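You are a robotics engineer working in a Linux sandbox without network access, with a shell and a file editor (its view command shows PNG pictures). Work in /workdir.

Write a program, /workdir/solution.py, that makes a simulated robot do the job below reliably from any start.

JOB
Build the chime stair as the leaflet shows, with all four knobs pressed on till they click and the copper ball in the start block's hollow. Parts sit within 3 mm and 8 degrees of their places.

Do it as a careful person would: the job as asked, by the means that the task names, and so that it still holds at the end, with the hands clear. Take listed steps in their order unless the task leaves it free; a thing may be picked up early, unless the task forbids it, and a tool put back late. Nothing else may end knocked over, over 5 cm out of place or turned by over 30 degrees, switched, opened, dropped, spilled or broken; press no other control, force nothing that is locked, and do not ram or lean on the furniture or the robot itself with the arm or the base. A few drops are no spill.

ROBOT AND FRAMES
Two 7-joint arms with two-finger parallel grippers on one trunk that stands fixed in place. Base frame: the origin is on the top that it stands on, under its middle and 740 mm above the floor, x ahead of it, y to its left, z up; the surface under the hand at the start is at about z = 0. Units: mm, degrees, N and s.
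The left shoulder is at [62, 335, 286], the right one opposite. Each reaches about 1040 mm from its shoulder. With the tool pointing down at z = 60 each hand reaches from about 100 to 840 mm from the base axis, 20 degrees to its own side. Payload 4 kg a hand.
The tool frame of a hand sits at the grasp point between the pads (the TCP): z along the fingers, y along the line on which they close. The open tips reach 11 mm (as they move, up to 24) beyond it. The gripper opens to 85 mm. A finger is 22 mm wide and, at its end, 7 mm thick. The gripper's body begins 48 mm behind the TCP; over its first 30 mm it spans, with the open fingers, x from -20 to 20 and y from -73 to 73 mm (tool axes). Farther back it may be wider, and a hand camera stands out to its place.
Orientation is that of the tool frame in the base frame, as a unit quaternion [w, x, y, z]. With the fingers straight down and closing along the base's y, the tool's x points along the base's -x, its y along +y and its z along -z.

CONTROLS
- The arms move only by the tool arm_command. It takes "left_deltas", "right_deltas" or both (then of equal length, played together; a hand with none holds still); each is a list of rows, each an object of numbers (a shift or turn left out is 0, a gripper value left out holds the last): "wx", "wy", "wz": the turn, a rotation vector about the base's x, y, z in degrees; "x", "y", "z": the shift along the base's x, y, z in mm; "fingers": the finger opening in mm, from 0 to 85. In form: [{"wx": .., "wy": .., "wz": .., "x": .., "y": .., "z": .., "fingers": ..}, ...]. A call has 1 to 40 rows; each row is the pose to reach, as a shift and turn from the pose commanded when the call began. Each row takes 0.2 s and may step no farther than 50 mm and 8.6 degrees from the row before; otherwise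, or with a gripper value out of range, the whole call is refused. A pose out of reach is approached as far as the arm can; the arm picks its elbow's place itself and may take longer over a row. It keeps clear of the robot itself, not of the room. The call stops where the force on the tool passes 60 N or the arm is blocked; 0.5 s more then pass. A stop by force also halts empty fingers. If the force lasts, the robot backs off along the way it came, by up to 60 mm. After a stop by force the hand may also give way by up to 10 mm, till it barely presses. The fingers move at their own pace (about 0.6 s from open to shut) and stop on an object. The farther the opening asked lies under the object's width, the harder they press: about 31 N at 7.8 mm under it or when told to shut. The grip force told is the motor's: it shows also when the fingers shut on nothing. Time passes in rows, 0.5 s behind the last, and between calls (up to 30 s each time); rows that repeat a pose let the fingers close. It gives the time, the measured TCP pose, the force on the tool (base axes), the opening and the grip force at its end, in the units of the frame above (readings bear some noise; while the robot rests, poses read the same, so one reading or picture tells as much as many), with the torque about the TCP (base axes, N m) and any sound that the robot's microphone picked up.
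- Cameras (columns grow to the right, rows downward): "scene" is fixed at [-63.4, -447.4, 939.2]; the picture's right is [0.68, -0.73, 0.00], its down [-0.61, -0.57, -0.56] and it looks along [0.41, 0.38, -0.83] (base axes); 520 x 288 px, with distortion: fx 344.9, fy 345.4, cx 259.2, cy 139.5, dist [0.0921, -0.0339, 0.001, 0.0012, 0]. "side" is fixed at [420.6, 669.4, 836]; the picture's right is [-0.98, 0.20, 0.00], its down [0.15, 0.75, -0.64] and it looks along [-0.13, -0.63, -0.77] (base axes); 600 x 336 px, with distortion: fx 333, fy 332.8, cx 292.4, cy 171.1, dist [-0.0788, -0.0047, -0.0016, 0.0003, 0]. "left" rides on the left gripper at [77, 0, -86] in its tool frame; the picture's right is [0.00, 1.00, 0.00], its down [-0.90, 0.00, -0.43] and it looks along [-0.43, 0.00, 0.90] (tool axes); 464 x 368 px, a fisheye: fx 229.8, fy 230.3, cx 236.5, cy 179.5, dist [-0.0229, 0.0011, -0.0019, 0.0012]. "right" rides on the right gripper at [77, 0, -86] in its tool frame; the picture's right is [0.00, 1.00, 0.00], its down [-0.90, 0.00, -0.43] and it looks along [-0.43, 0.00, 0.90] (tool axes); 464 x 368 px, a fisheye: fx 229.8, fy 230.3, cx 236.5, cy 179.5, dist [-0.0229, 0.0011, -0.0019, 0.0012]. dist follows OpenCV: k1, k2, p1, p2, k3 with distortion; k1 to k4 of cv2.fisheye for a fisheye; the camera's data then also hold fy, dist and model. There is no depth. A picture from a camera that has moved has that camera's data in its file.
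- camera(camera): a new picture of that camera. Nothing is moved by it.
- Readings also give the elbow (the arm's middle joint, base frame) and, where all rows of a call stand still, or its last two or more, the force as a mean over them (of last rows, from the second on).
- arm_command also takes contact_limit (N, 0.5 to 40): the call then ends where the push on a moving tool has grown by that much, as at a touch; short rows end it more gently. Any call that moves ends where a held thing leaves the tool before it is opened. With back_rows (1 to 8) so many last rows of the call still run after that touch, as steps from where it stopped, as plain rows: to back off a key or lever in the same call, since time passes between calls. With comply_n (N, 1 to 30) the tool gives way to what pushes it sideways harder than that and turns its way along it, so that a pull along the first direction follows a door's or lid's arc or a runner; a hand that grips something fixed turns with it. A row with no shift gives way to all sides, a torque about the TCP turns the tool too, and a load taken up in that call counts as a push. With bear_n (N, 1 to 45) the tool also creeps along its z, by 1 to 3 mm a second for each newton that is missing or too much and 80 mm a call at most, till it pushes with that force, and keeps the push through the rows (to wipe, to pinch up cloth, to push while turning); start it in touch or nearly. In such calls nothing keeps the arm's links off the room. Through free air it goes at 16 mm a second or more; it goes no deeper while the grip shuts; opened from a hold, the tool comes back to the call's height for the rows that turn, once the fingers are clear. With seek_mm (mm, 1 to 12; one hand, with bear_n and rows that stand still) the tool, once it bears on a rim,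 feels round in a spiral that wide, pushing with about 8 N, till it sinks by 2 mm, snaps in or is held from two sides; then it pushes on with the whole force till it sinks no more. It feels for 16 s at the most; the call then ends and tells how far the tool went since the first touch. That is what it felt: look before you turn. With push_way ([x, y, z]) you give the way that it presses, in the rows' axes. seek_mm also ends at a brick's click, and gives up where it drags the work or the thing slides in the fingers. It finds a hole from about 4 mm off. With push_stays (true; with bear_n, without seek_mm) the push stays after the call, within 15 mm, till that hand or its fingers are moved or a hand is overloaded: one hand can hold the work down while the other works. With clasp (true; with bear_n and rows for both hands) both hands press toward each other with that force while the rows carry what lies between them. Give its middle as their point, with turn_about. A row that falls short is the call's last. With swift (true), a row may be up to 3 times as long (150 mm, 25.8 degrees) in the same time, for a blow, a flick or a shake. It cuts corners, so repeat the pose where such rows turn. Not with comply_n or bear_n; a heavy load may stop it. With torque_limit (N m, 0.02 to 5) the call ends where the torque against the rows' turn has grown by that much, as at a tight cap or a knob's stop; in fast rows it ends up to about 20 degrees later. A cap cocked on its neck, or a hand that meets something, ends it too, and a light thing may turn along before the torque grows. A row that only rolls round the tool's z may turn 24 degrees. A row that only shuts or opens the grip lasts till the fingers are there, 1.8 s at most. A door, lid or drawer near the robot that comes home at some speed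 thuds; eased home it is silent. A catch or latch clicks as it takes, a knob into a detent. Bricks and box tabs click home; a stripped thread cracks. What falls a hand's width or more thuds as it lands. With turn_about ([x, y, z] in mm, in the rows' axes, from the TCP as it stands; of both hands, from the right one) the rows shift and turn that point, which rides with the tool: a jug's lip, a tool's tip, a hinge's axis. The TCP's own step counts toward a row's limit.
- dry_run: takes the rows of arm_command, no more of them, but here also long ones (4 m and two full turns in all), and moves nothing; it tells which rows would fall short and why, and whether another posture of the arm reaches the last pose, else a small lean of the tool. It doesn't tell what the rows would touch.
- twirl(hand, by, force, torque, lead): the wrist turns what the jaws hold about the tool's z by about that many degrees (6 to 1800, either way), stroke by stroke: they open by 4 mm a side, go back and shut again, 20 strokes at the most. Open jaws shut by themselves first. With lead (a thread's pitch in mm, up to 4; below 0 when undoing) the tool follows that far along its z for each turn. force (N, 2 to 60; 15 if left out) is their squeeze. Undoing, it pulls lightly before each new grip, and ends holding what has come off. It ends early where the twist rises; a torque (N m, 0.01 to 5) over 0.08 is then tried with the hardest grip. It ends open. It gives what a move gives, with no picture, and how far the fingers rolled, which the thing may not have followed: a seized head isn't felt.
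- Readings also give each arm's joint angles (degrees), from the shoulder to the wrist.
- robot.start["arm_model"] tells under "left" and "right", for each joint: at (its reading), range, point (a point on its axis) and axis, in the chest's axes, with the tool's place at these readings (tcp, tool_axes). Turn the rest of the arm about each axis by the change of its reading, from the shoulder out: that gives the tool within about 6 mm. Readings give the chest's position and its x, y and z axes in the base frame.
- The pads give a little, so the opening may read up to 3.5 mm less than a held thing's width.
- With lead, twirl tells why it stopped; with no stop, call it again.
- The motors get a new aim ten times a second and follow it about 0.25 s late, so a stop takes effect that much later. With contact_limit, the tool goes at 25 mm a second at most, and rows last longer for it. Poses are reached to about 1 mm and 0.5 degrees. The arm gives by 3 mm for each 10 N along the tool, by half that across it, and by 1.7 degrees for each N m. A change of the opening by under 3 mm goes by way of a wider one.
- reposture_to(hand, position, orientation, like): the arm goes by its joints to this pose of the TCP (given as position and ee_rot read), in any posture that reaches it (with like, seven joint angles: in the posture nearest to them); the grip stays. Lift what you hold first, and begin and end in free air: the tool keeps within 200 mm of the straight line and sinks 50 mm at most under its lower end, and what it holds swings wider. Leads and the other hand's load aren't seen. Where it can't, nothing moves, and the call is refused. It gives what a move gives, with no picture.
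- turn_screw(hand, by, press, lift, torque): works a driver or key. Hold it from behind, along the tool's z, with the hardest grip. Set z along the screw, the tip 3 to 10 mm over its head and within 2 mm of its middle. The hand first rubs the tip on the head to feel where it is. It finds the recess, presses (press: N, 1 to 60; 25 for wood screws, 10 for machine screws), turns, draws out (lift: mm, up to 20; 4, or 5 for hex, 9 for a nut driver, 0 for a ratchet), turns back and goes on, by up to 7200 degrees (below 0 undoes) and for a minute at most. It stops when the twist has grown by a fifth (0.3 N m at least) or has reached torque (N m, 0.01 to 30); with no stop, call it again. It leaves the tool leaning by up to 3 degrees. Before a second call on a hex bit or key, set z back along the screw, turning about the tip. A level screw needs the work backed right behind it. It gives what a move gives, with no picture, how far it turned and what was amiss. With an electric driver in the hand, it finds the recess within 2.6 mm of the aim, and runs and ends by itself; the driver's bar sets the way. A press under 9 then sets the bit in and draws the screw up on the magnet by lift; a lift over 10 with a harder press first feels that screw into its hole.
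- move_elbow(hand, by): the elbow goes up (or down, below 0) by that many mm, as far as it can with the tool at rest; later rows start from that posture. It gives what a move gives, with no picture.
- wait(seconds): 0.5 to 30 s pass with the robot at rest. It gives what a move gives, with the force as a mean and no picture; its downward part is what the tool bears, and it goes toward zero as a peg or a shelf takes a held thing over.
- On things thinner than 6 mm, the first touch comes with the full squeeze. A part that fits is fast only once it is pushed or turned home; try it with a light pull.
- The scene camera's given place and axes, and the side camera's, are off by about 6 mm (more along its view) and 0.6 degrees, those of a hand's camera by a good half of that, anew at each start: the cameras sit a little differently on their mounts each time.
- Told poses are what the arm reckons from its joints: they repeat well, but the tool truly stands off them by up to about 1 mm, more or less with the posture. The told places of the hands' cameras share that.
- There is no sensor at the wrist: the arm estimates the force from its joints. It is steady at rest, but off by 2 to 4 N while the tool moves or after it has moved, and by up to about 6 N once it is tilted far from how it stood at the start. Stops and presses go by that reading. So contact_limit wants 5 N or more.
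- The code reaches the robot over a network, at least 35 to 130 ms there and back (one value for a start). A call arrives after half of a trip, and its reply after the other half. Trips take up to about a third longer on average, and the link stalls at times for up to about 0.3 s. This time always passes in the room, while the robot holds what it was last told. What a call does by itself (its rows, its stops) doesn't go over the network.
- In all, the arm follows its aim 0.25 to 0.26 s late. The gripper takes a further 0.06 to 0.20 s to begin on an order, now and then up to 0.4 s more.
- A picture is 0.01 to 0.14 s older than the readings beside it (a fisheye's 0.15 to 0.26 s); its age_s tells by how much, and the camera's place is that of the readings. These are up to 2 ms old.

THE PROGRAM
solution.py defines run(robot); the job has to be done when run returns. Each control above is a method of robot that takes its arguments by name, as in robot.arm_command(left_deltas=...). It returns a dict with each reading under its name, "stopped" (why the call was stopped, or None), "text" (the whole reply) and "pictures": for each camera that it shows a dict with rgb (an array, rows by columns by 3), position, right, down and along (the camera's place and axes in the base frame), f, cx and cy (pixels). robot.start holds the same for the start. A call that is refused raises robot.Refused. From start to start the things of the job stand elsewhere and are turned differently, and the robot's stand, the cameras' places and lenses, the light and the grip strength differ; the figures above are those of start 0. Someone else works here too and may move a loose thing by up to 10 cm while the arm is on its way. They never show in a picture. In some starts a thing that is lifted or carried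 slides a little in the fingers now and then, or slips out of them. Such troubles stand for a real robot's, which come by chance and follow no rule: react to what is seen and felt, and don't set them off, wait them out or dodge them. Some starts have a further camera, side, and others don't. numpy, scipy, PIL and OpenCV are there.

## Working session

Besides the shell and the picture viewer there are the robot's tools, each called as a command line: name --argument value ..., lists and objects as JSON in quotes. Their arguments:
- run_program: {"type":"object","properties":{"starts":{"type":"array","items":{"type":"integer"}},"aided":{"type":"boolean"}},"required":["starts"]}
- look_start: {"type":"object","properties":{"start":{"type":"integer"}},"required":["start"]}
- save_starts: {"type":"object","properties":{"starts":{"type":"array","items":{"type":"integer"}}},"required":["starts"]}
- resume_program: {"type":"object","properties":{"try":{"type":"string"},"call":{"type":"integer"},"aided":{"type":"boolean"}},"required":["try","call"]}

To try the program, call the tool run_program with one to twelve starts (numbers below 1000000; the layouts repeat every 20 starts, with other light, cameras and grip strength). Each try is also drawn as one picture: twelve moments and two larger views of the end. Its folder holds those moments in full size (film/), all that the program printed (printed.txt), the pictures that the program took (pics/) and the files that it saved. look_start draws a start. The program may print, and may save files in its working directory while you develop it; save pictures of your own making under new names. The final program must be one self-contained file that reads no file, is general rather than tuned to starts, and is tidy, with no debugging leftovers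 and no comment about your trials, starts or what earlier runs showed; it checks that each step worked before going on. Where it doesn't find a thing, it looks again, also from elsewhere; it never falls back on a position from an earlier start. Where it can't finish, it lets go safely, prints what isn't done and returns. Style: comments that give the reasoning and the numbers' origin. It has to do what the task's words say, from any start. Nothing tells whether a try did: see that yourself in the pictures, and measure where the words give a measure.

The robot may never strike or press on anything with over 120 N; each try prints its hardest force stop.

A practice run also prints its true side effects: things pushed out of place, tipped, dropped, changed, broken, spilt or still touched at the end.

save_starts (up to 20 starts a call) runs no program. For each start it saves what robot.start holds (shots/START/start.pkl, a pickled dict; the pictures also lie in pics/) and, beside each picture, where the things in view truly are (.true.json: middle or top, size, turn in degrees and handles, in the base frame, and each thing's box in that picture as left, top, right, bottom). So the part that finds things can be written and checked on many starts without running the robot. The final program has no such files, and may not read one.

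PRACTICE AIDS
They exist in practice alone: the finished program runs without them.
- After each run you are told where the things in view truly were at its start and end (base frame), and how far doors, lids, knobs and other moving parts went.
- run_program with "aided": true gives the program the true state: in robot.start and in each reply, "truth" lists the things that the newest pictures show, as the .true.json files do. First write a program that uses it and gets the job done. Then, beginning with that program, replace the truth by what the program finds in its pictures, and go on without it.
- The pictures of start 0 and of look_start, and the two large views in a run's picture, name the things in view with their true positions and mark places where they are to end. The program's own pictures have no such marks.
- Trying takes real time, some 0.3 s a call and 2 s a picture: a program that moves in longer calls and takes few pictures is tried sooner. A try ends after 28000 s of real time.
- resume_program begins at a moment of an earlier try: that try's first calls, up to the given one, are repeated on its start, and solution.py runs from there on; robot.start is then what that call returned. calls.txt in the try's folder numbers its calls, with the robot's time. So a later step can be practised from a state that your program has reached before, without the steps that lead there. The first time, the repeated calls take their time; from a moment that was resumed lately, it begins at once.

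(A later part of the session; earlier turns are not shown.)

```bash
cd /workdir; cat src/e_parts.py src/f_scene.py
```

```text
# ---------------------------------------------------------------- parts

# A way to hold a part: the tool's pose in the part's frame, the part's width between the pads,
# and what it costs against the best way. A deep grip is the safest, as a part may slide in the
# fingers; where it leaves them no room at the seat, the part is let go `short` above that.
# `tag` is the same for grips that differ only by a turn that leaves the part looking the same.
Grip = collections.namedtuple('Grip', 'T width short cost tag')

LEANS = (0, -15, 15, -25, 25, -35, 35, -45, 45)     # about the line on which the fingers close


def bite(lean, depth, aside):
    """How far from the pads' ends they meet a point, if it is `aside` of their middle and their
    lowest corner is `depth` under it. They are 22 wide."""
    lean = math.radians(lean)
    return (depth - 11 * abs(math.sin(lean)) + aside * math.sin(lean)) / math.cos(lean)


def make_grip(tag, point, facing, lean, width, depth, aside=0.0, short=0.0, cost=0.0):
    back = bite(lean, depth, aside) - tip_reach(width)
    T = downward(*point, facing) @ pose(wy=lean) @ pose(aside, 0, back)
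    return Grip(T, width, short, cost + abs(lean) / 8, tag)


def patch(radius):
    """Points 1 mm apart on a disc."""
    points = np.mgrid[-9:10, -9:10, 0:1].reshape(3, -1).T
    return points[norm(points, axis=1) < radius]


HOLE_SPOTS = patch(5.3)
HOLE = 1.1 * (norm(HOLE_SPOTS, axis=1) < 3)     # 6 wide, and a third as bright as the face round it


class Part:
    """`lead` is how far a part slides home after it first meets its seat."""

    waits_at = None         # the height of its fixture; None for what lies about
    rise = 24               # the last look before the grip is taken from this much higher
    leans = LEANS[:3]       # with which it may be built in
    crown = None            # where closed fingers press it home, if it is let go short of that
    waist = 0.0             # the height of the middle about which a round part may be turned

    # For when it has fallen:
    ups = (Z,)              # those of its directions that can point up as it lies on the table
    looks = None            # how many of these, from the first on, look unlike each other
    sections = ()           # where the pads can meet it: point, line of closing, width, depths
    long = None             # its long axis, if it is longer than the fingers open
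    steady = True           # it stays upright on the bare table
    asides = (0,)           # how far off their middle they may do so
    flips = [np.eye(4)]     # the turns that leave most or all of its edges as they were
    faces = ()              # the poses of the faces that bear a mark
    spots = mark = None     # points on such a face, and how dark they are

    def __init__(self, name, shape, lead, goal=None):
        self.name, self.shape, self.lead, self.goal = name, shape, lead, goal
        self.rests = [shape.lying(up) for up in self.ups]
        self.T = None                       # where it lies loose, if that is known
        self.seat = None                    # its pose on the base, once it is built in
        self.grip = None                    # while it is held: how,
        self.taken = self.held = None       # and its pose in the tool's frame, at first and now
        self.last_seen = pose(350)
        self.strayed = False                # it has fallen, and may lie anyhow
        self.views = []                     # if so, the pictures of it as it lies
        self.takes = []                     # (arm, grip, its pose) of each time it was taken

    def target(self):
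        """Its place, in the base's frame."""
        return self.goal

    def grips(self, facings, lean):
        """The grips for taking it upright and building it in."""
        raise NotImplementedError

    def spare_grips(self, T):
        """The grips for moving it or turning it over, as it lies at T."""
        grips, body, up = [], Solids([(self.shape, np.eye(4))]), T[2, :3]
        for point, line, width, depths in self.sections:
            if abs(up @ line) > 0.6:
                continue
            top = unit(up - (up @ line) * line)
            frame = placed(point, Rotation.from_matrix(np.array([np.cross(line, top), line, top]).T))
            for facing, lean, depth, aside in itertools.product((0, 180), LEANS, depths, self.asides):
                if bite(lean, depth, aside) > 1:
                    cost = 4 * abs(up @ line) + abs(aside) / 8 + 6 / (1 + bite(lean, depth, aside))
                    grip = make_grip(len(grips), (0, 0, 0), facing, lean, width, depth, aside, 0, cost)
                    grip = grip._replace(T=frame @ grip.T)
                    if body.clearance(apply(grip.T, hand_shape(width + OPEN_BY).skin), 3) >= 3:
                        grips.append(grip)
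        return grips

    def evidence(self, T, solids):
        """What speaks for a pose besides its edges. It was last seen like that: a long part rolls
        over easily, but hardly goes end over end. Its mark shows: from afar that keeps a quarter
        of its strength, and a blank face gives under a tenth."""
        total = -turned(T, self.last_seen) / 4500
        if self.long is not None:
            total += 0.05 * T[:3, self.long] @ self.last_seen[:3, self.long]
        for view, face in itertools.product(self.views[-3:], self.faces * (self.mark is not None)):
            shades = [view.shade(self.spots + shift, T @ face, solids) for shift in patch(1.5)]
            if all(shade is not None for shade in shades):
                mark = self.mark - self.mark.mean()
                strength = (np.array(shades) @ mark).max() / (mark @ mark)
                total += (strength - 0.15) * (200 / norm(view.eye - (T @ face)[:3, 3])) ** 2
        return total

    def grudge(self, arm, grip):
        """What a grip costs for being like those that went wrong where the part now lies."""
        return sum((arm is other) + 4 * (norm(grip.T[:3, 3] - bad.T[:3, 3]) < 3
                                         and abs(grip.T[:3, 1] @ bad.T[:3, 1]) > 0.9)
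                   for other, bad, T in self.takes if apart(T, self.T) < 5 and turned(T, self.T) < 8)


class Stringer(Part):
    waits_at, rise = TRAY_FLOOR, 48
    ups, long = (Z, Y, -Y), 0
    sections = [(((k - 2.5) * 27.1, 0, step_top(k) / 2 + 6), Z, step_top(k) + 12, (4.5,))
                for k in (5, 4, 2)]         # from its underside to the tip of a pin
    sections += [((x, 0, z), Y, 12, (16, 8)) for x, z in ((-13.5, 34), (-54, 46), (40, 18))]

    def __init__(self, groove):
        super().__init__('stringer', stringer_shape(), BASE_TOP - SEAT, groove)

    def grips(self, facings, lean):
        """Over its centre of mass; the camera sees more of it from the low end."""
        return [make_grip((facing, lean), (-13.5, 0, 34), facing, lean, 12, 16, cost=facing / 180)
                for facing in (0, 180)]


class Bar(Part):
    waits_at, crown = RAILS, (0, 0, 5)
    ups, looks, long = (Z, X, -X, -Z), 2, 1
    sections = [((0, y, 2.5), *across) for y in (-44, 44, 0)
                for across in ((X, 22, (8, 1.3)), (Z, 5, (9, 3)))]
    flips = turns_about((0, 0, 2.5), 180 * X, 180 * Y, 180 * Z)
    faces, spots = [pose(z=5)], patch(8.3)          # its letter is learned when it is taken

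    def __init__(self, colour, stringers):
        self.step, self.stringers = list(BAR_COLOURS).index(colour), stringers
        super().__init__(colour + ' bar', bar_shape(self.step, *BAR_COLOURS[colour]), 12 - WASHER)

    def target(self):
        pin = ((self.step - 2.5) * 27.1, 0, step_top(self.step) + WASHER)
        right, left = sorted((apply(s.seat, pin) for s in self.stringers), key=lambda p: p[1])
        return pose(*(left + right) / 2, wz=bearing(left - right) - 90)

    def grips(self, facings, lean):
        """One finger comes down over the next lower bar, which is 3 mm under this one."""
        return [make_grip((facing, lean, under), (0, 0, 2.5), facing, lean, 22, 2.5 + under,
                          short=max(0, under - 1.2), cost=(7 - under) / 2)
                for facing in (90, -90) for under in (7, 1, -1.2)]


class EndPiece(Part):
    """The start block or the end box. Each has two posts for the fences."""

    def __init__(self, name, shape, x, length, height, post):
        on_posts = (-POST - 3, 0, -length / 2 - abs(post[0]))      # and on the far edge of its top
        self.ups = (Z, X, -X, Y, -Y, unit(on_posts * np.array([np.sign(-post[0]), 1, 1])))
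        super().__init__(name, shape, BASE_TOP - SEAT, pose(x, 0, SEAT))
        self.length, self.height, self.post = length, height, post
        self.depth = min(height - 9, 24)
        self.rise = self.depth + 14
        self.flips = turns_about((0, 0, height / 2), 180 * X, 180 * Y, 180 * Z, 90 * Z, -90 * Z)
        self.sections = [((0, 0, max(14, height - 20)), *across, (18, 12))
                         for across in ((X, length), (Y, 50))]

    def collar(self, side):
        """The foot of one of its posts, in the base's frame."""
        return apply(self.seat, (self.post[0], 16 * side, self.post[1]))

    def grips(self, facings, lean):
        """The camera sees it best from outside the stair. In place there is no room for a finger
        between it and the bars, so a grip along its length (tag None) serves only to move it."""
        point, depth = (0, 0, self.height - self.depth / 2), self.depth / 2
        outward = bearing(self.goal[:3, 3])
        across = [make_grip((turn, lean), point, outward + turn, lean, 50, depth, cost=turn / 180)
                  for turn in (0, 180)]
        return across + [make_grip(None, point, facing, lean, self.length, depth)
                         for facing in (90, 270)]


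class Fence(Part):
    waits_at, rise, crown = 10.0, 30, (0, 0, 40)
    ups, long, steady = (RAIL[:3, 2], Y, -Y), 0, False
    sections = [(apply(RAIL, x * X), (RAIL @ pose(wx=roll))[:3, 1], 8, (5.5,))
                for x in (-73, 73, 0) for roll in range(0, 180, 30)]
    flips = [RAIL @ pose(wy=turn) @ pose(wx=roll) @ inv(RAIL)
             for turn in (0, 180) for roll in range(0, 360, 90)]
    faces, spots, mark = EYE_FACES, HOLE_SPOTS, HOLE

    def __init__(self, side, block, box):
        super().__init__('fence', fence_shape(), POST)
        self.side, self.block, self.box = side, block, box

    def target(self):
        high, low = self.block.collar(self.side), self.box.collar(self.side)
        return pose(*((high + low) / 2)[:2], low[2], wz=bearing(low - high))

    def grips(self, facings, lean):
        """Over the middle of a bar, so that the tips clear the next higher one, and off the
        rail's middle towards the camera, so that this sees an eye from above."""
        return [make_grip((facing, lean, depth), apply(RAIL, x * X), facing, lean, 8, depth - 0.4,
                          short=max(0, depth - 5), cost=(14 - depth) / 2)
                for x, facing in ((14, 0), (-14, 180)) for depth in (14, 9.5, 4.5)
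                if bite(lean, depth, 0) > 4]


class Round(Part):
    """A part that can be taken from any side. `shoulder` is how far above its waist the pads
    still find its full width."""

    def grips(self, facings, lean):
        """Off-centre and shallow grips are for when it lies against something, or the hand has
        to lean. Less than 2.5 mm on the pads would be within the errors of arm and camera."""
        grips = []
        for depth, aside in itertools.product(self.depths, (0, -4, 4, -5.5, 5.5, -7, 7)):
            margin = bite(lean, depth, aside) + self.shoulder
            cost = abs(aside) / 4 + 5 * (1 - margin / (self.depths[0] + self.shoulder))
            tag = (depth, aside, lean if self.shoulder else 0)
            grips += [make_grip(tag, self.waist * Z, facing, lean, self.width, depth, aside,
                                self.short(depth), cost) for facing in facings if margin > 2.5]
        return grips

    def short(self, depth):
        return 0


class Ball(Round):
    width, waist, shoulder, depths = 12.7, 6.35, 0, (5.0, 3.2)
    leans = LEANS[:1]

    def __init__(self, block):
        super().__init__('ball', Sphere(self.waist, COPPER), HOLLOW)
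        self.block = block

    def target(self):
        return self.block.seat @ pose(-12, 0, self.block.height - HOLLOW)

    def short(self, depth):
        """The tips stop 1 mm over the block."""
        return depth - self.waist + HOLLOW + 1


class Knob(Round):
    width, waist, shoulder, depths = 15, 9.0, 4, (7.5, 4.5, 1.0)
    ups, looks = (Z, *map(spoke, range(0, 360, 30)), -Z), 2
    sections = [((0, 0, 6.5), spoke(angle), 15, (6, 5)) for angle in range(0, 180, 30)]
    sections += [((0, 0, 6.5), Z, 13, (6,))]
    asides = (0, -4, 4, -7, 7)
    flips = turns_about((0, 0, 6.5), 180 * Y)
    faces, spots, mark = [pose(wx=180)], HOLE_SPOTS, HOLE

    def __init__(self, piece, side):
        super().__init__('knob', knob_shape(), POST - EYE_HEIGHT)
        self.piece, self.side = piece, side

    def target(self):
        return pose(*self.piece.collar(self.side) + EYE_HEIGHT * Z)


# ---------------------------------------------------------------- the table and what is on it

SEEN = 0.5              # a thing counts as seen if this share of its edge points is met

# How far off a guess may be: for a first find, for a thing on a known floor, and for the base.
# Height and tilt are left as free as the arm's own errors need.
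ROUGH = (10, 10, 4, 0.5, 0.5, 4)
STANDING = (4, 4, 0.5, 0.15, 0.15, 4)
WORK = (2, 2, 0.8, 0.15, 0.15, 0.7)
ANYHOW = (10, 10, 10, 6, 6, 6)
IN_HAND = (3, 3, 3, 2, 2, 2)


class Scene:
    """What is known of the things on the table."""

    def __init__(self):
        stringers = [Stringer(groove) for groove in GROOVES]
        # From the low end upward, so that the fingers always have a free step beside them.
        bars = [Bar(colour, stringers) for colour in reversed(BAR_COLOURS)]
        block = EndPiece('start block', block_shape(), -106, 44, 78, (8, 84.7))
        box = EndPiece('end box', box_shape(), 106, 42, 25, (-8, 27.7))
        self.ball = Ball(block)
        self.parts = [*stringers, *bars, block, box, self.ball,         # the leaflet's order
                      *(Fence(side, block, box) for side in (-1, 1)),
                      *(Knob(piece, side) for piece in (block, box) for side in (-1, 1))]
        self.base = self.corner = None
        self.fixtures = [(mounts_shape(), np.eye(4))]
        self.trays = []
        self.ruled_out = []                 # (kind of part, pose) of what only looked like one

    def stair(self, without=None):
        """The base with the parts that are built in, as one shape."""
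        shape = base_shape()
        for part in self.parts:
            if part.seat is not None and part is not without:
                shape.add(part.shape, part.seat)
        return shape

    def around(self, without=None):
        """Everything known but the stair, as (shape, pose) pairs."""
        loose = [(p.shape, p.T) for p in self.parts if p.T is not None and p is not without]
        return self.fixtures + self.trays + loose

    def everything(self, without=None):
        stair = [] if self.base is None else [(self.stair(without), self.base)]
        return self.around(without) + stair

    def floor(self, T):
        """The height of the surface under a pose."""
        floors = [(tray.solids[0][1], at, TRAY_FLOOR) for tray, at in self.trays]
        for half, at, z in floors:
            if (np.abs(apply(inv(at), T[:3, 3])[:2]) < half[:2]).all():
                return z
        return 0.0

    def facings(self):
        """Directions to try for the hand: all round, and exactly along the base and the trays."""
        along = [heading(T) for T in [self.base] + [at for _, at in self.trays]]
        return [*range(0, 360, 20), *(yaw + turn for yaw in along for turn in range(0, 360, 90))]

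    def free_places(self, part, rest):
        """The poses in which a part can lie like `rest` on the table or in a tray, 28 mm clear
        of all else. The places are 50 mm apart or more, and the handiest comes first."""
        relief, skin = Relief(self.everything(part), 28), apply(rest, part.shape.skin)
        size, (x_end, y_end) = norm(skin[:, :2], axis=1).max() + 70, self.corner[:2, 3]
        spots = [pose(x, y) for x in np.arange(150 + size, x_end - size, 20)
                 for y in np.arange(y_end + size, self.base[1, 3] + 450, 20)]
        spots.sort(key=lambda T: apart(T, part.last_seen) + 2 * apart(T, self.base))
        skins = {yaw: apply(pose(wz=yaw), skin[::1 + len(skin) // 200]) for yaw in range(0, 360, 30)}
        places = []
        for spot in spots:
            if all(apart(spot, T) > 50 for T in places[::-1]):
                z = self.floor(spot)
                places += [raised(spot, z) @ pose(wz=yaw) @ rest for yaw, points in skins.items()
                           if relief.under(points + spot[:3, 3]).max() < z + 0.5]
        return places

    def refit(self, shape, T, views, others, spread=STANDING, turns=True):
        """Fit a shape from T, and from the quarter turns that a sweep might mistake for it."""
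        best = (-1, None)
        for turn in range(0, max(shape.period, 1), 90) if turns else [0]:
            start = T @ pose(wz=turn)
            guess = Guess(start, spread, inv(start) @ pose(*apply(start, shape.middle)))
            share, = fit(views, [(shape, guess)], others, reaches=(6, 4, 2.5, 1.5))
            if shape.hue is not None:       # red, orange and yellow lie only 25 degrees apart
                misses = [view.hue_miss(shape, guess.T) for view in views]
                share *= math.exp(-(np.nanmin([*misses, 180]) / (22 if shape.hue < 90 else 60)) ** 4)
            if share > best[0]:
                best = (share, guess.T)
        return best

    def find(self, shape, views, z, others, spread=STANDING, centre=None, radius=300, **options):
        """Where the views show a shape, best first, as (share, pose). z None: on the floor."""
        found, tried = [], []
        for view in views:
            middle = view.tool[:2, 3] if centre is None else centre
            for T in view.sweep(shape, middle, radius, 2 if z is None else z, **options):
                if all(apart(T, other) > 3 for other in tried):
                    tried.append(T)
                    start = levelled(T, self.floor(T) if z is None else z)
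                    found.append(self.refit(shape, start, views, others, spread, 'yaws' not in options))
        found.sort(key=lambda entry: -entry[0])
        distinct = []
        for share, T in found:
            if share > SEEN and all(apart(T, other) > 12 for _, other in distinct):
                distinct.append((share, T))
        note('find', [(round(s, 2), numbers(T)[:3].round(1).tolist(), round(heading(T), 1)) for s, T in distinct[:6]], 'next', [round(s, 2) for s, _ in found if s <= SEEN][:1])  #DBG
        return distinct

    def spot(self, part, views, **where):
        """Look in these views for a part, and for those of its twins that aren't known yet."""
        twins = [p for p in self.parts if p.name == part.name and p.T is None and p.seat is None]
        twins.sort(key=lambda p: p is not part)
        note('spot', part.name)  #DBG
        for z in dict.fromkeys([part.waits_at, None]):
            found = self.find(part.shape, views, z, self.everything(), keep=3 + len(twins), **where)
            for _, T in found:
                middle = apply(T, part.shape.skin.mean(0))[None]
                if (twins and Solids(self.everything()).clearance(middle, 2) > 1
                        and not self.is_ruled_out(part, T)):
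                    twin = twins.pop(0)
                    flipped = part.shape.period == 180 and T[:2, 0] @ twin.last_seen[:2, 0] < 0
                    twin.T = T @ pose(wz=180 * flipped)
            if part.T is not None:
                return True
        return False

    def glimpses(self, part, view, centre, radius):
        """Where one view seems to show a part that may lie anyhow, and on anything. Gives the
        likeliest first, as (share, pose, the pose if it lay flat on the floor there)."""
        others, found = self.everything(part), []
        rests = [(rest, z) for rest in part.rests[:part.looks] for z in (4, 45, 85)]
        for rest, z in rests + [(np.eye(4), part.waits_at)] * bool(part.waits_at):
            shape = Shape(period=360 if tilt(rest) else part.shape.period)
            shape.add(part.shape, rest)
            for T in view.sweep(shape, centre, radius, z, keep=3):
                flat = levelled(T, z if z == part.waits_at else self.floor(T)) @ rest
                if not self.is_ruled_out(part, flat):
                    found.append((*self.refit(part.shape, T @ rest, [view], others, ANYHOW, False), flat))
        seat = self.base @ part.target() if part.takes else None        # it may have fallen home
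        if seat is not None and norm(seat[:2, 3] - centre[:2]) < radius:
            found.append((*self.refit(part.shape, seat, [view], others, STANDING, False), seat))
        return sorted(found, key=lambda entry: -entry[0])

    def locate(self, part, hint):
        """Measure a fallen part near `hint` in the last three pictures of it; None if they don't
        show it. It has to rest on something, and lies flat unless there is a prop under it. If
        there is, one picture leaves its distance in doubt, so that is tried in steps."""
        shape, views, others = part.shape, part.views[-3:], self.everything(part)
        solids, relief = Solids(others), Relief(others, 4)

        def trial(start, spread, bonus=0.0):
            share, T = self.refit(shape, start, views, others, spread, False)
            skin = apply(T, shape.skin)
            if spread is ANYHOW and relief.under(skin).max() < self.floor(T) + 1:
                bonus -= 0.12
            gap = solids.clearance(skin, 10)
            if part.takes and apart(T, self.base @ part.target()) < 4:  # the solids have no hollows
                gap = max(gap, 0)
            return share + bonus - max(0, abs(gap) - 2.5) / 20, T, spread

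        glimpses = self.glimpses(part, views[-1], apply(hint, shape.middle), 45)
        trials = [trial(hint, STANDING, 0.03)]
        trials += [trial(turn @ flat, STANDING, 0.05) for _, _, flat in glimpses[:12]
                   for turn in turns_about(apply(flat, shape.middle), 180 * Z)]
        for T in [hint] + [T for _, T, _ in glimpses[:4]] if len(views) > 1 else []:
            sight = unit(apply(T, shape.middle) - views[-1].eye)
            trials += [trial(pose(*far * sight) @ T, ANYHOW) for far in range(-36, 37, 18)]
        if isinstance(part, Knob):          # it is too small for a sweep to tell how it lies
            T = max(trials, key=by_first)[1]
            spot = pose(*apply(T, shape.middle)[:2], self.floor(T))
            trials += [trial(spot @ pose(wz=yaw) @ rest, STANDING, 0.05)
                       for rest in part.rests[:part.looks] for yaw in range(0, 180, 30)]
        share, T, spread = max(trials, key=by_first)
        note('locate', part.name, round(share, 2), apply(T, shape.middle), round(tilt(T)), spread)  #DBG
        if share < SEEN:
            return None
        trials = [trial(T @ flip, spread) for flip in part.flips]
        note('flips', [(round(s, 2), round(part.evidence(T, solids), 2), round(tilt(T))) for s, T, _ in trials])  #DBG
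        T = max(trials, key=lambda entry: entry[0] + part.evidence(entry[1], solids))[1]
        if not shape.period and T[:3, 2] @ hint[:3, 2] > 0.85:      # its spin doesn't show
            T = T @ pose(wz=heading(inv(T) @ hint))
        return T

    def is_ruled_out(self, part, T):
        return any(name == part.name and apart(T, at) < 10 for name, at in self.ruled_out)
```

```bash
cd /workdir; cat src/g_move.py src/h_plan.py
```

```text
# ---------------------------------------------------------------- moving about

CRUISE = 140.0          # an empty hand stays this high: the finished stair stands 127 tall
HEADROOM = 20.0         # under what is carried; it may slide down in the fingers by half of that


class Mover:
    """Moves the arms over the table. One waits aside while the other works."""

    def __init__(self, robot):
        self.scene = Scene()
        self.left, self.right = self.arms = Arm(robot, 'left'), Arm(robot, 'right')

    def other(self, arm):
        return self.right if arm is self.left else self.left

    def parking(self, arm):
        """Out of the other arm's way, and with a view of its own tray."""
        if arm is self.left:
            return downward(370, max(self.scene.base[1, 3] + 380, 400), 260, -90)
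        return downward(330, min(self.scene.base[1, 3] - 360, -330), 260, 90)

    def obstacles(self, arm, without=None, now=False):
        """What an arm has to keep clear of: right now, or once the other one is parked."""
        other = self.other(arm)
        if other.parked or not now:
            body = other.body(self.parking(other), idle_hand_shape())
        else:
            body = other.body(other.T, hand_shape(round(other.gap)))
            if other.load:
                body.append((other.load.shape, other.T @ other.load.held))
        return Solids(self.scene.everything(without) + body)

    def park(self, arm):
        if not arm.parked and not arm.load:
            self.cross(arm, self.parking(arm), 85)
            arm.parked = True

    def travel(self, arm, goal, gap=None):
        self.park(self.other(arm))
        arm.parked = False
        self.cross(arm, goal, gap)

    def cross(self, arm, goal, gap):
        """Up and across, to `goal` or as far over it as the things there ask. An empty hand
        takes the opening `gap` once it is up."""
        skin = hand_shape(round(max(arm.gap, gap or 0))).skin
        if arm.load:
            skin = np.vstack([skin, apply(arm.load.held, arm.load.shape.skin)])
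        start, *stops, end = self.route(arm, goal, skin)
        if start[2, 3] > arm.T[2, 3] + 2 and arm.move(start):
            raise Trouble('the hand caught on something')
        if gap is not None and abs(gap - arm.gap) > 2:
            arm.command(np.zeros((1, 6)), fingers=gap)
        for stop in stops:
            arm.swing(stop)
        if end[2, 3] < arm.T[2, 3] - 10 and arm.move(end):
            raise Trouble('the hand caught on something')

    def route(self, arm, goal, skin):
        """Poses from over the hand to over `goal`; it swings through all but the first and the
        last. The joints turn evenly, so the hand goes in an arc round the shoulder, or in two by
        way of a point beside it. A load may slip: it goes in short stretches, each no higher
        than it must be, and round the stair rather than over it."""
        relief, solids = Relief(self.scene.everything(), 16), self.obstacles(arm, now=True)
        least, stride = (HEADROOM, 70) if arm.load else (CRUISE, 400)

        def rise(T):
            points = apply(T, skin)
            return (np.maximum(relief.under(points) + HEADROOM, least) - points[:, 2]).max()

        def track(joints, count):
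            return [arm.links(q)[2] for a, b in zip(joints, joints[1:])
                    for q in np.linspace(a, b, count, endpoint=False)] + [arm.links(joints[-1])[2]]

        start, end = (raised(T, max(0, rise(T))) for T in (arm.T, goal))
        first, last = arm.posture(start), arm.posture(end)
        if last is None:
            raise Trouble('a place is out of reach')
        if first is None:
            start, end = (raised(T, max(0, CRUISE - apply(T, skin)[:, 2].min())) for T in (start, end))
            return [start, end, end]
        middle, ways = arm.links((first + last) / 2)[2], []
        outward = pose(wz=bearing(middle[:3, 3] - arm.shoulder))
        for shift in itertools.product(range(-240, 241, 80), (-160, 0, 160), [0]):
            via = arm.posture(pose(*apply(outward, shift)) @ middle)
            if via is None or abs(via[6] - (first[6] + last[6]) / 2) > 90:
                continue
            poses = [start, *track([first, via, last], 12)[1:-1], end]
            places = np.array([T[:3, 3] for T in poses])
            needs = places[:, 2] + [0, *map(rise, poses[1:-1]), 0]
            needs[[0, -1]] = [T[2, 3] + rise(T) for T in (start, end)]
            count = norm(np.diff(places[:, :2], axis=0), axis=1).sum() / stride
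            count = 2 * math.ceil(count / 2) if any(shift) else math.ceil(count + 0.01)
            marks = np.linspace(0, 24, min(count, 12) + 1).round().astype(int)
            heights = [needs[a:b + 1].max() for a, b in zip([0, *marks], [*marks[1:], 24])]
            heights = np.maximum(heights, [start[2, 3], *[0] * (len(marks) - 2), end[2, 3]])
            stops = [raised(poses[k], z - places[k, 2]) for k, z in zip(marks, heights)]
            # Each mm of the way costs more the farther the load would fall, and on what.
            places[:, 2] = np.interp(range(25), marks, heights)
            places = np.vstack([start[:3, 3], places, end[:3, 3]])
            risk = places[1:, 2] + 100 * (relief.under(places[1:]) > 20) * bool(arm.load)
            ways.append((norm(np.diff(places, axis=0), axis=1) @ risk + 2000 * len(stops), stops))

        best = (math.inf, None)
        for cost, stops in sorted(ways, key=by_first):
            joints = [arm.posture(T) for T in stops]
            if cost < best[0] and all(q is not None for q in joints):
                room = min(solids.clearance(apply(T, skin), 12)
                           for T in track(joints, 2 + 16 // len(stops))[1:-1])
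                best = min(best, (cost + 1e5 * (12 - room), stops), key=by_first)
        if best[1] is None:
            raise Trouble('no way there was found')
        note('route', round(best[0]), [T[:3, 3].round().astype(int).tolist() for T in best[1]])  #DBG
        return best[1] + [end]

    def view_from(self, x, y, suits=None, height=210):
        """A picture from over a place, by whichever hand gets there, as a list of one view or
        none. `suits` tells which positions of the camera will do."""
        for arm in self.arms if y > self.scene.base[1, 3] + 100 else self.arms[::-1]:
            solids = self.obstacles(arm)
            out = unit(np.array([x, y, 0]) - arm.shoulder * [1, 1, 0])
            inward = out * np.sign(400 - apart(pose(x, y), pose(*arm.shoulder)))
            for back, turn, aside in itertools.product(
                    (0, 60, 120), (-90, 90, -140, 140, 0), (0, -130, 130)):
                T = downward(x, y, height, bearing(out) - turn * arm.sign)
                T = pose(*back * inward) @ T @ pose(y=aside)
                if (not suits or suits((T @ CAMERA)[:3, 3])) and arm.room(T, 85, solids, 25) >= 25:
                    self.travel(arm, T, 85)
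                    return [arm.look()]
        return []


# ---------------------------------------------------------------- getting to know the table

class Finder(Mover):
    def survey(self):
        """Find the base and the room, calibrate both cameras on the base, find the parts."""
        scene = self.scene
        for arm in self.arms:
            arm.swing(downward(370, 230 * arm.sign, 260, -90 * arm.sign))
        views = {arm: [arm.look()] for arm in self.arms}
        first = views[self.left] + views[self.right]

        def landmark(name, shape, **where):
            found = scene.find(shape, first, 0, scene.fixtures, ROUGH, **where)
            if not found:
                self.left.swing(downward(330, 30, 280, 180))
                found = scene.find(shape, [self.left.look()], 0, scene.fixtures, ROUGH, **where)
            if not found:
                raise Trouble(f'the {name} was not found')
            return levelled(found[0][1], 0)

        scene.base = landmark('base', base_shape(), centre=(300, 0))
        leaflet = leaflet_shape()
        scene.fixtures.append((leaflet, landmark('leaflet', leaflet, centre=(520, 50), yaws=(0,))))
        self.right.swing(self.parking(self.right))
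        views[self.right].append(self.right.look())
        scene.corner = views[self.right][-1].table_corner()
        if scene.corner is None:
            self.right.swing(raised(self.parking(self.right), 100) @ pose(wz=30))
            scene.corner = self.right.look().table_corner()
            self.right.swing(self.parking(self.right))
        if scene.corner is None:
            raise Trouble("the table's corner was not found")
        scene.fixtures.append((walls_shape(), scene.corner))
        note('corner', scene.corner[:2, 3])  #DBG

        for arm in self.arms:
            views[arm] += self.calibrate(arm)
            self.park(arm)
        views[self.left].append(self.left.look())
        self.take_stock(views[self.left], views[self.right])
        for part in scene.parts:            # all but the round ones may be in the hand's way
            if not isinstance(part, Round) and part.T is None:
                self.search(part)

    def calibrate(self, arm):
        """The camera sits up to 6 mm and 0.6 degrees off its told place. Seen from three
        sides, the base shows by how much. If they disagree, the base has been moved."""
        scene, shape = self.scene, base_shape()
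        for _ in range(3):
            x, y = scene.base[:2, 3]
            out, views = bearing(scene.base[:3, 3] - arm.shoulder), []
            for turn in (-115, 0, 115):
                self.travel(arm, downward(x, y, 165, out + turn * arm.sign), 85)
                views.append(arm.look())
            base = Guess(scene.base, (10, 10, 0.01, 0.01, 0.01, 3))
            share, = fit(views, [(shape, base)], reaches=(12, 10, 8, 5, 3, 2, 1.5, 1.5),
                         calibrate=True)
            note('calibrated', share, numbers(arm.mount.T), numbers(base.T))  #DBG
            if share > 0.75:
                scene.base = base.T
                return views
            arm.mount.frame = arm.mount.prior
            for _, T in scene.find(shape, [arm.look()], 0, scene.fixtures, ROUGH)[:1]:
                scene.base = levelled(T, 0)
        raise Trouble('the cameras could not be calibrated on the base')

    def take_stock(self, left_views, right_views):
        scene = self.scene
        views = left_views + right_views
        for part in scene.parts:
            if isinstance(part, (Stringer, Bar)) and part.T is None:
                if not scene.spot(part, [left_views[0], left_views[-1]]):
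                    scene.spot(part, left_views[1:-1])
            if isinstance(part, Stringer) and part.T is not None:
                for bar in scene.parts:     # they lie the same way round, letters and all
                    if isinstance(bar, Bar):
                        bar.last_seen = part.T
        # The pale tray hardly shows against the table, but the stringers stand in clips on it.
        stringers = [p.T for p in scene.parts if isinstance(p, Stringer) and p.T is not None]
        if len(stringers) == 2:
            middle = pose(*(stringers[0][:2, 3] + stringers[1][:2, 3]) / 2, wz=heading(stringers[0]))
            scene.trays.append((pale_tray_shape(), middle @ pose(0, -CLIPS)))
        tray = tray_shape()
        for _, T in scene.find(tray, right_views[:3], 0, scene.everything())[:1]:
            scene.trays.append((tray, levelled(T, 0)))
        for kind, pictures in ((Fence, right_views[:2]), (EndPiece, views), (Round, views)):
            for part in scene.parts:
                if isinstance(part, kind) and part.T is None:
                    scene.spot(part, pictures)
                if isinstance(part, Fence) and kind is Fence and part.T is not None:
                    scene.fixtures.append((fence_stand_shape(), part.T))

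    def search(self, part):
        """Go over the whole table, from where a part was last known outward. If one of its kind
        has fallen, or it isn't found standing, look for it in every attitude."""
        scene = self.scene
        part.strayed = any(twin.strayed for twin in scene.parts if twin.name == part.name)
        ys = np.arange(scene.corner[1, 3] + 150, scene.base[1, 3] + 560, 190)
        places = itertools.product((130, 330, 520), ys)
        places = sorted(places, key=lambda place: apart(pose(*place), part.last_seen))
        for _ in range(2):
            for x, y in [part.last_seen[:2, 3], *places]:
                for view in self.view_from(x, y):
                    if self.track_down(part, view) if part.strayed else scene.spot(part, [view], radius=240):
                        return
            part.strayed = True
            scene.ruled_out.clear()
        raise Trouble(f'the {part.name} was not found')

    def track_down(self, part, view):
        """Follow up the two best glimpses of a fallen part with a picture from another side.
        If none shows the face with its mark, or the opposite one, take a third that does."""
        scene, tried = self.scene, []
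        glimpses = scene.glimpses(part, view, view.tool[:2, 3], 240)
        glimpses.sort(key=lambda glimpse: min(apart(glimpse[1], part.last_seen), 300) / 2000 - glimpse[0])
        note('glimpses', [(round(s, 2), apply(T, part.shape.middle).round()) for s, T, _ in glimpses[:5]])  #DBG
        for share, hint, flat in glimpses:
            middle = apply(hint, part.shape.middle)
            if share < SEEN - 0.1 or len(tried) > 1 or any(norm((middle - at)[:2]) < 30 for at in tried):
                continue
            tried.append(middle)
            part.views = [view] + self.view_from(*middle[:2], lambda eye: norm(eye - view.eye) > 120)
            part.T = scene.locate(part, hint)
            if part.T is not None and part.faces:
                face = part.T @ part.faces[0]

                def shows_face(eye):
                    return abs(unit(eye - face[:3, 3]) @ face[:3, 2]) > 0.42

                if not any(shows_face(other.eye) for other in part.views):
                    part.views += self.view_from(*face[:2, 3], shows_face, 170)
                    part.T = scene.locate(part, part.T)
            if part.T is not None:
                shown(part.views[-1], [(part.shape, part.T)], scene.everything(part))  #DBG
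                return True
            scene.ruled_out.append((part.name, flat))
        return False


# ---------------------------------------------------------------- choosing grips

# `arm` takes the part with the grip `take`. Then it is set down at `place`, or built in with the
# grip `put`; if there is a `meeting`, that is done by the other hand, which takes it over there.
Plan = collections.namedtuple('Plan', 'cost arm take put place meeting', defaults=[None] * 5)

NO_PLAN = Plan(math.inf)
DETOUR = 5              # the cost of setting a part down on the way and taking it anew
UPRIGHT = 25            # up to this tilt, a part is taken as if it stood
REACH_IN = 95           # a hand comes this far along its axis to take a part from the other


class Planner:
    """Finds the next move for one part. A way is a pair of a cost and a grip."""

    def __init__(self, mover, part):
        self.arms, self.scene, self.part = mover.arms, mover.scene, part
        self.solids = {arm: mover.obstacles(arm, part) for arm in self.arms}
        self.places = {}
        puts = self.ways(self.scene.base @ part.target(), part.leans, seated=True)
        self.puts = {key: way for key, way in puts.items() if key[1] is not None}

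    def rate(self, arm, grips, T, seated=False):
        """The best way for each tag, of these grips on the part at T."""
        best = {}
        for grip in sorted(grips, key=lambda grip: grip.cost):
            tool = raised(T @ grip.T, grip.short * seated)
            joints, least = arm.posture(tool), best.get(grip.tag, [math.inf])[0]
            if joints is None:
                continue
            # A wrist near the end of its turn and a stretched arm leave little play.
            cost = (grip.cost + abs(joints[6]) / 200 + max(0, abs(joints[6]) - 145) / 8
                    + max(0, 55 - joints[3]) / 15)
            if T is self.part.T:
                cost += self.part.grudge(arm, grip)
            if cost < least:
                # Arm and camera err by about 1 mm, so less room than 1.6 is a last resort.
                room = arm.room_to_grip(tool, grip, self.solids[arm])
                cost += 4 * (3 - room) + 20 * max(0, 1.6 - room)
                if room > 0.7 and cost < least:
                    best[grip.tag] = (cost, grip)
        return best

    def ways(self, T, leans, seated=False):
        """The ways to grip the part as it stands at T, by (arm, tag)."""
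        facings, ways = np.array(self.scene.facings()) - heading(T), {}
        for arm in self.arms if tilt(T) < UPRIGHT else []:
            for lean in leans:
                rated = self.rate(arm, self.part.grips(facings, lean), T, seated)
                for tag, way in rated.items():
                    ways[arm, tag] = min(way, ways.get((arm, tag), way), key=by_first)
                if isinstance(self.part, Round) and not seated:     # it has hundreds of grips
                    if any(cost < abs(lean) / 8 + 1 for cost, _ in rated.values()):
                        break
        return ways

    def spare_ways(self, T):
        """The same for a part that has fallen, and lies at T."""
        grips = self.part.spare_grips(T) if self.part.strayed else []
        return {(arm, tag): way for arm in self.arms for tag, way in self.rate(arm, grips, T).items()}

    @staticmethod
    def drop(grip, rest):
        """How far the part is from lying like `rest` when the hand is 1.5 over the floor."""
        tool = rest @ grip.T
        lowest = apply(tool, hand_shape(round(grip.width)).skin)[:, 2].min()
        return max(0, 1.5 - lowest) if abs(tool[2, 1]) < 0.3 else math.inf

    def landings(self, arm, grip, k):
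        """The free places at which this grip can easily lay the part down in its k-th rest."""
        part, scene = self.part, self.scene
        drop = self.drop(grip, part.rests[k])
        if k not in self.places:
            self.places[k] = scene.free_places(part, part.rests[k])
        places = [(T, drop) for T in self.places[k] if drop < 9]
        if isinstance(part, Bar) and k == 0:        # on the rails, a deep grip is possible
            places[:0] = [(T @ pose(wz=yaw), 0) for bar in scene.parts for yaw in (0, 180)
                          if isinstance(bar, Bar) and bar.T is None for _, _, T in bar.takes[:1]
                          if self.solids[arm].clearance(apply(T, bar.shape.skin) + 9 * Z, 6) > 5]
        for T, drop in places:
            if any(cost < grip.cost + 0.7 for cost, _ in self.rate(arm, [grip], raised(T, drop)).values()):
                yield T

    def turn_over(self, T):
        """The best plan to take the part with the hand leaning one way, and to lay it down more
        upright with the hand leaning the other way."""
        part, best = self.part, NO_PLAN
        rests = {k: rest for k, rest in enumerate(part.rests) if tilt(rest) < tilt(T) - 25}
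        turns = [(grip.cost + drop / 2 + tilt(rest) / 9 + (180 - tilt(rest @ grip.T)) / 7, grip, k)
                 for grip in part.spare_grips(T) for k, rest in rests.items()
                 if (drop := self.drop(grip, rest)) < 9]
        for (least, grip, k), arm in itertools.product(sorted(turns, key=by_first), self.arms):
            if best.cost < least + 1:
                break
            for cost, _ in self.rate(arm, [grip], T).values():
                for place in itertools.islice(self.landings(arm, grip, k), 1):
                    best = min(best, Plan(cost + least - grip.cost, arm, grip, grip, place), key=by_first)
        return best

    def meeting(self, giver, take, taker, put):
        """A pose of the part, as low as may be, in which both hands can hold it. Each comes from
        its own side."""
        shape, solids = self.part.shape, Solids(self.scene.everything(self.part))
        across = pose(wx=90 * giver.sign) @ stood(take.T[:3, 2] - put.T[:3, 2]) @ pose(*-shape.middle)
        rolls = sorted((pose(wy=roll) @ across for roll in range(0, 360, 30)),
                       key=lambda T: (T @ take.T)[2, 2] + (T @ put.T)[2, 2])
        for z, roll, x, y, yaw in itertools.product(
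                (90, 150, 210, 270), rolls, (460, 380, 300), (0, -90, 90, -180, 180), (0, -30, 30)):
            T = pose(x, y, z, wz=yaw) @ roll
            tools = [(arm, T @ grip.T @ pose(z=-back), grip.width + OPEN_BY)
                     for back in (0, REACH_IN) for arm, grip in ((giver, take), (taker, put))]
            if (all(arm.posture(tool) is not None for arm, tool, _ in tools)
                    and solids.clearance(apply(T, shape.skin), 35) >= 35
                    and all(arm.room(tool, gap, solids, 35) >= 35 for arm, tool, gap in tools)):
                return T
        return None

    def handover(self, T):
        """A long part can't be rolled upright on the table, as a finger would come under it.
        The best plan to pass it from hand to hand instead."""
        def keep_apart(take, put):
            hand = Solids([(hand_shape(take.width + OPEN_BY), take.T)])
            skin = hand_shape(put.width + OPEN_BY).skin
            return all(hand.clearance(apply(put.T, skin - back * Z), 12) >= 12 for back in (0, 30, 60))

        pairs = [(cost + more, giver, take, taker, put)
                 for (giver, _), (cost, take) in self.spare_ways(T).items()
                 for (taker, _), (more, put) in self.puts.items() if taker is not giver]
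        pairs = (pair for pair in sorted(pairs, key=by_first) if keep_apart(pair[2], pair[4]))
        for cost, giver, take, taker, put in itertools.islice(pairs, 10):
            meeting = self.meeting(giver, take, taker, put)
            if meeting is not None:
                return Plan(cost + DETOUR, giver, take, put, None, meeting)
        return NO_PLAN

    def headway(self, T, takes):
        """The best plan that gets the part from T into its place, or at least more upright.
        Changing arms costs a little."""
        plans = [Plan(cost + self.puts[key][0] + key[0].parked / 2, key[0], grip, self.puts[key][1])
                 for key, (cost, grip) in takes.items() if key in self.puts]
        if plans or not self.part.strayed or tilt(T) < UPRIGHT and self.part.steady:
            return min(plans, key=by_first, default=NO_PLAN)
        return self.turn_over(T) if self.part.long is None else self.handover(T)

    def plan(self):
        """Some parts lie close under a shoulder, or out of the reach of the arm that reaches their
        place, or so that the wrist would run out of turn. They go by way of a free place."""
        part = self.part
        if not self.puts:
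            raise Trouble('the hand has no room at its place')
        takes = self.ways(part.T, LEANS)
        best = self.headway(part.T, takes)
        # A detour has to gain something; for a part that isn't standing, any plan is welcome.
        slack = 1.5 if tilt(part.T) < UPRIGHT and part.steady else 1000
        onward = DETOUR + min(cost for cost, _ in self.puts.values()) + slack
        k = np.argmax(np.array(part.ups) @ part.T[2, :3])
        takes = [(cost, arm, grip) for ways in (takes, {} if best.arm else self.spare_ways(part.T))
                 for (arm, _), (cost, grip) in ways.items()]
        for cost, arm, grip in sorted(takes, key=by_first)[:16]:
            for T in itertools.islice(self.landings(arm, grip, k), 12) if best.cost > cost + onward else []:
                total = cost + DETOUR + self.headway(T, self.ways(T, [0])).cost
                best = min(best, Plan(total, arm, grip, grip, T), key=by_first)
                if best.cost < cost + onward:
                    break
        if best.arm is None:
            raise Trouble('no way to take it was found')
        return best
```

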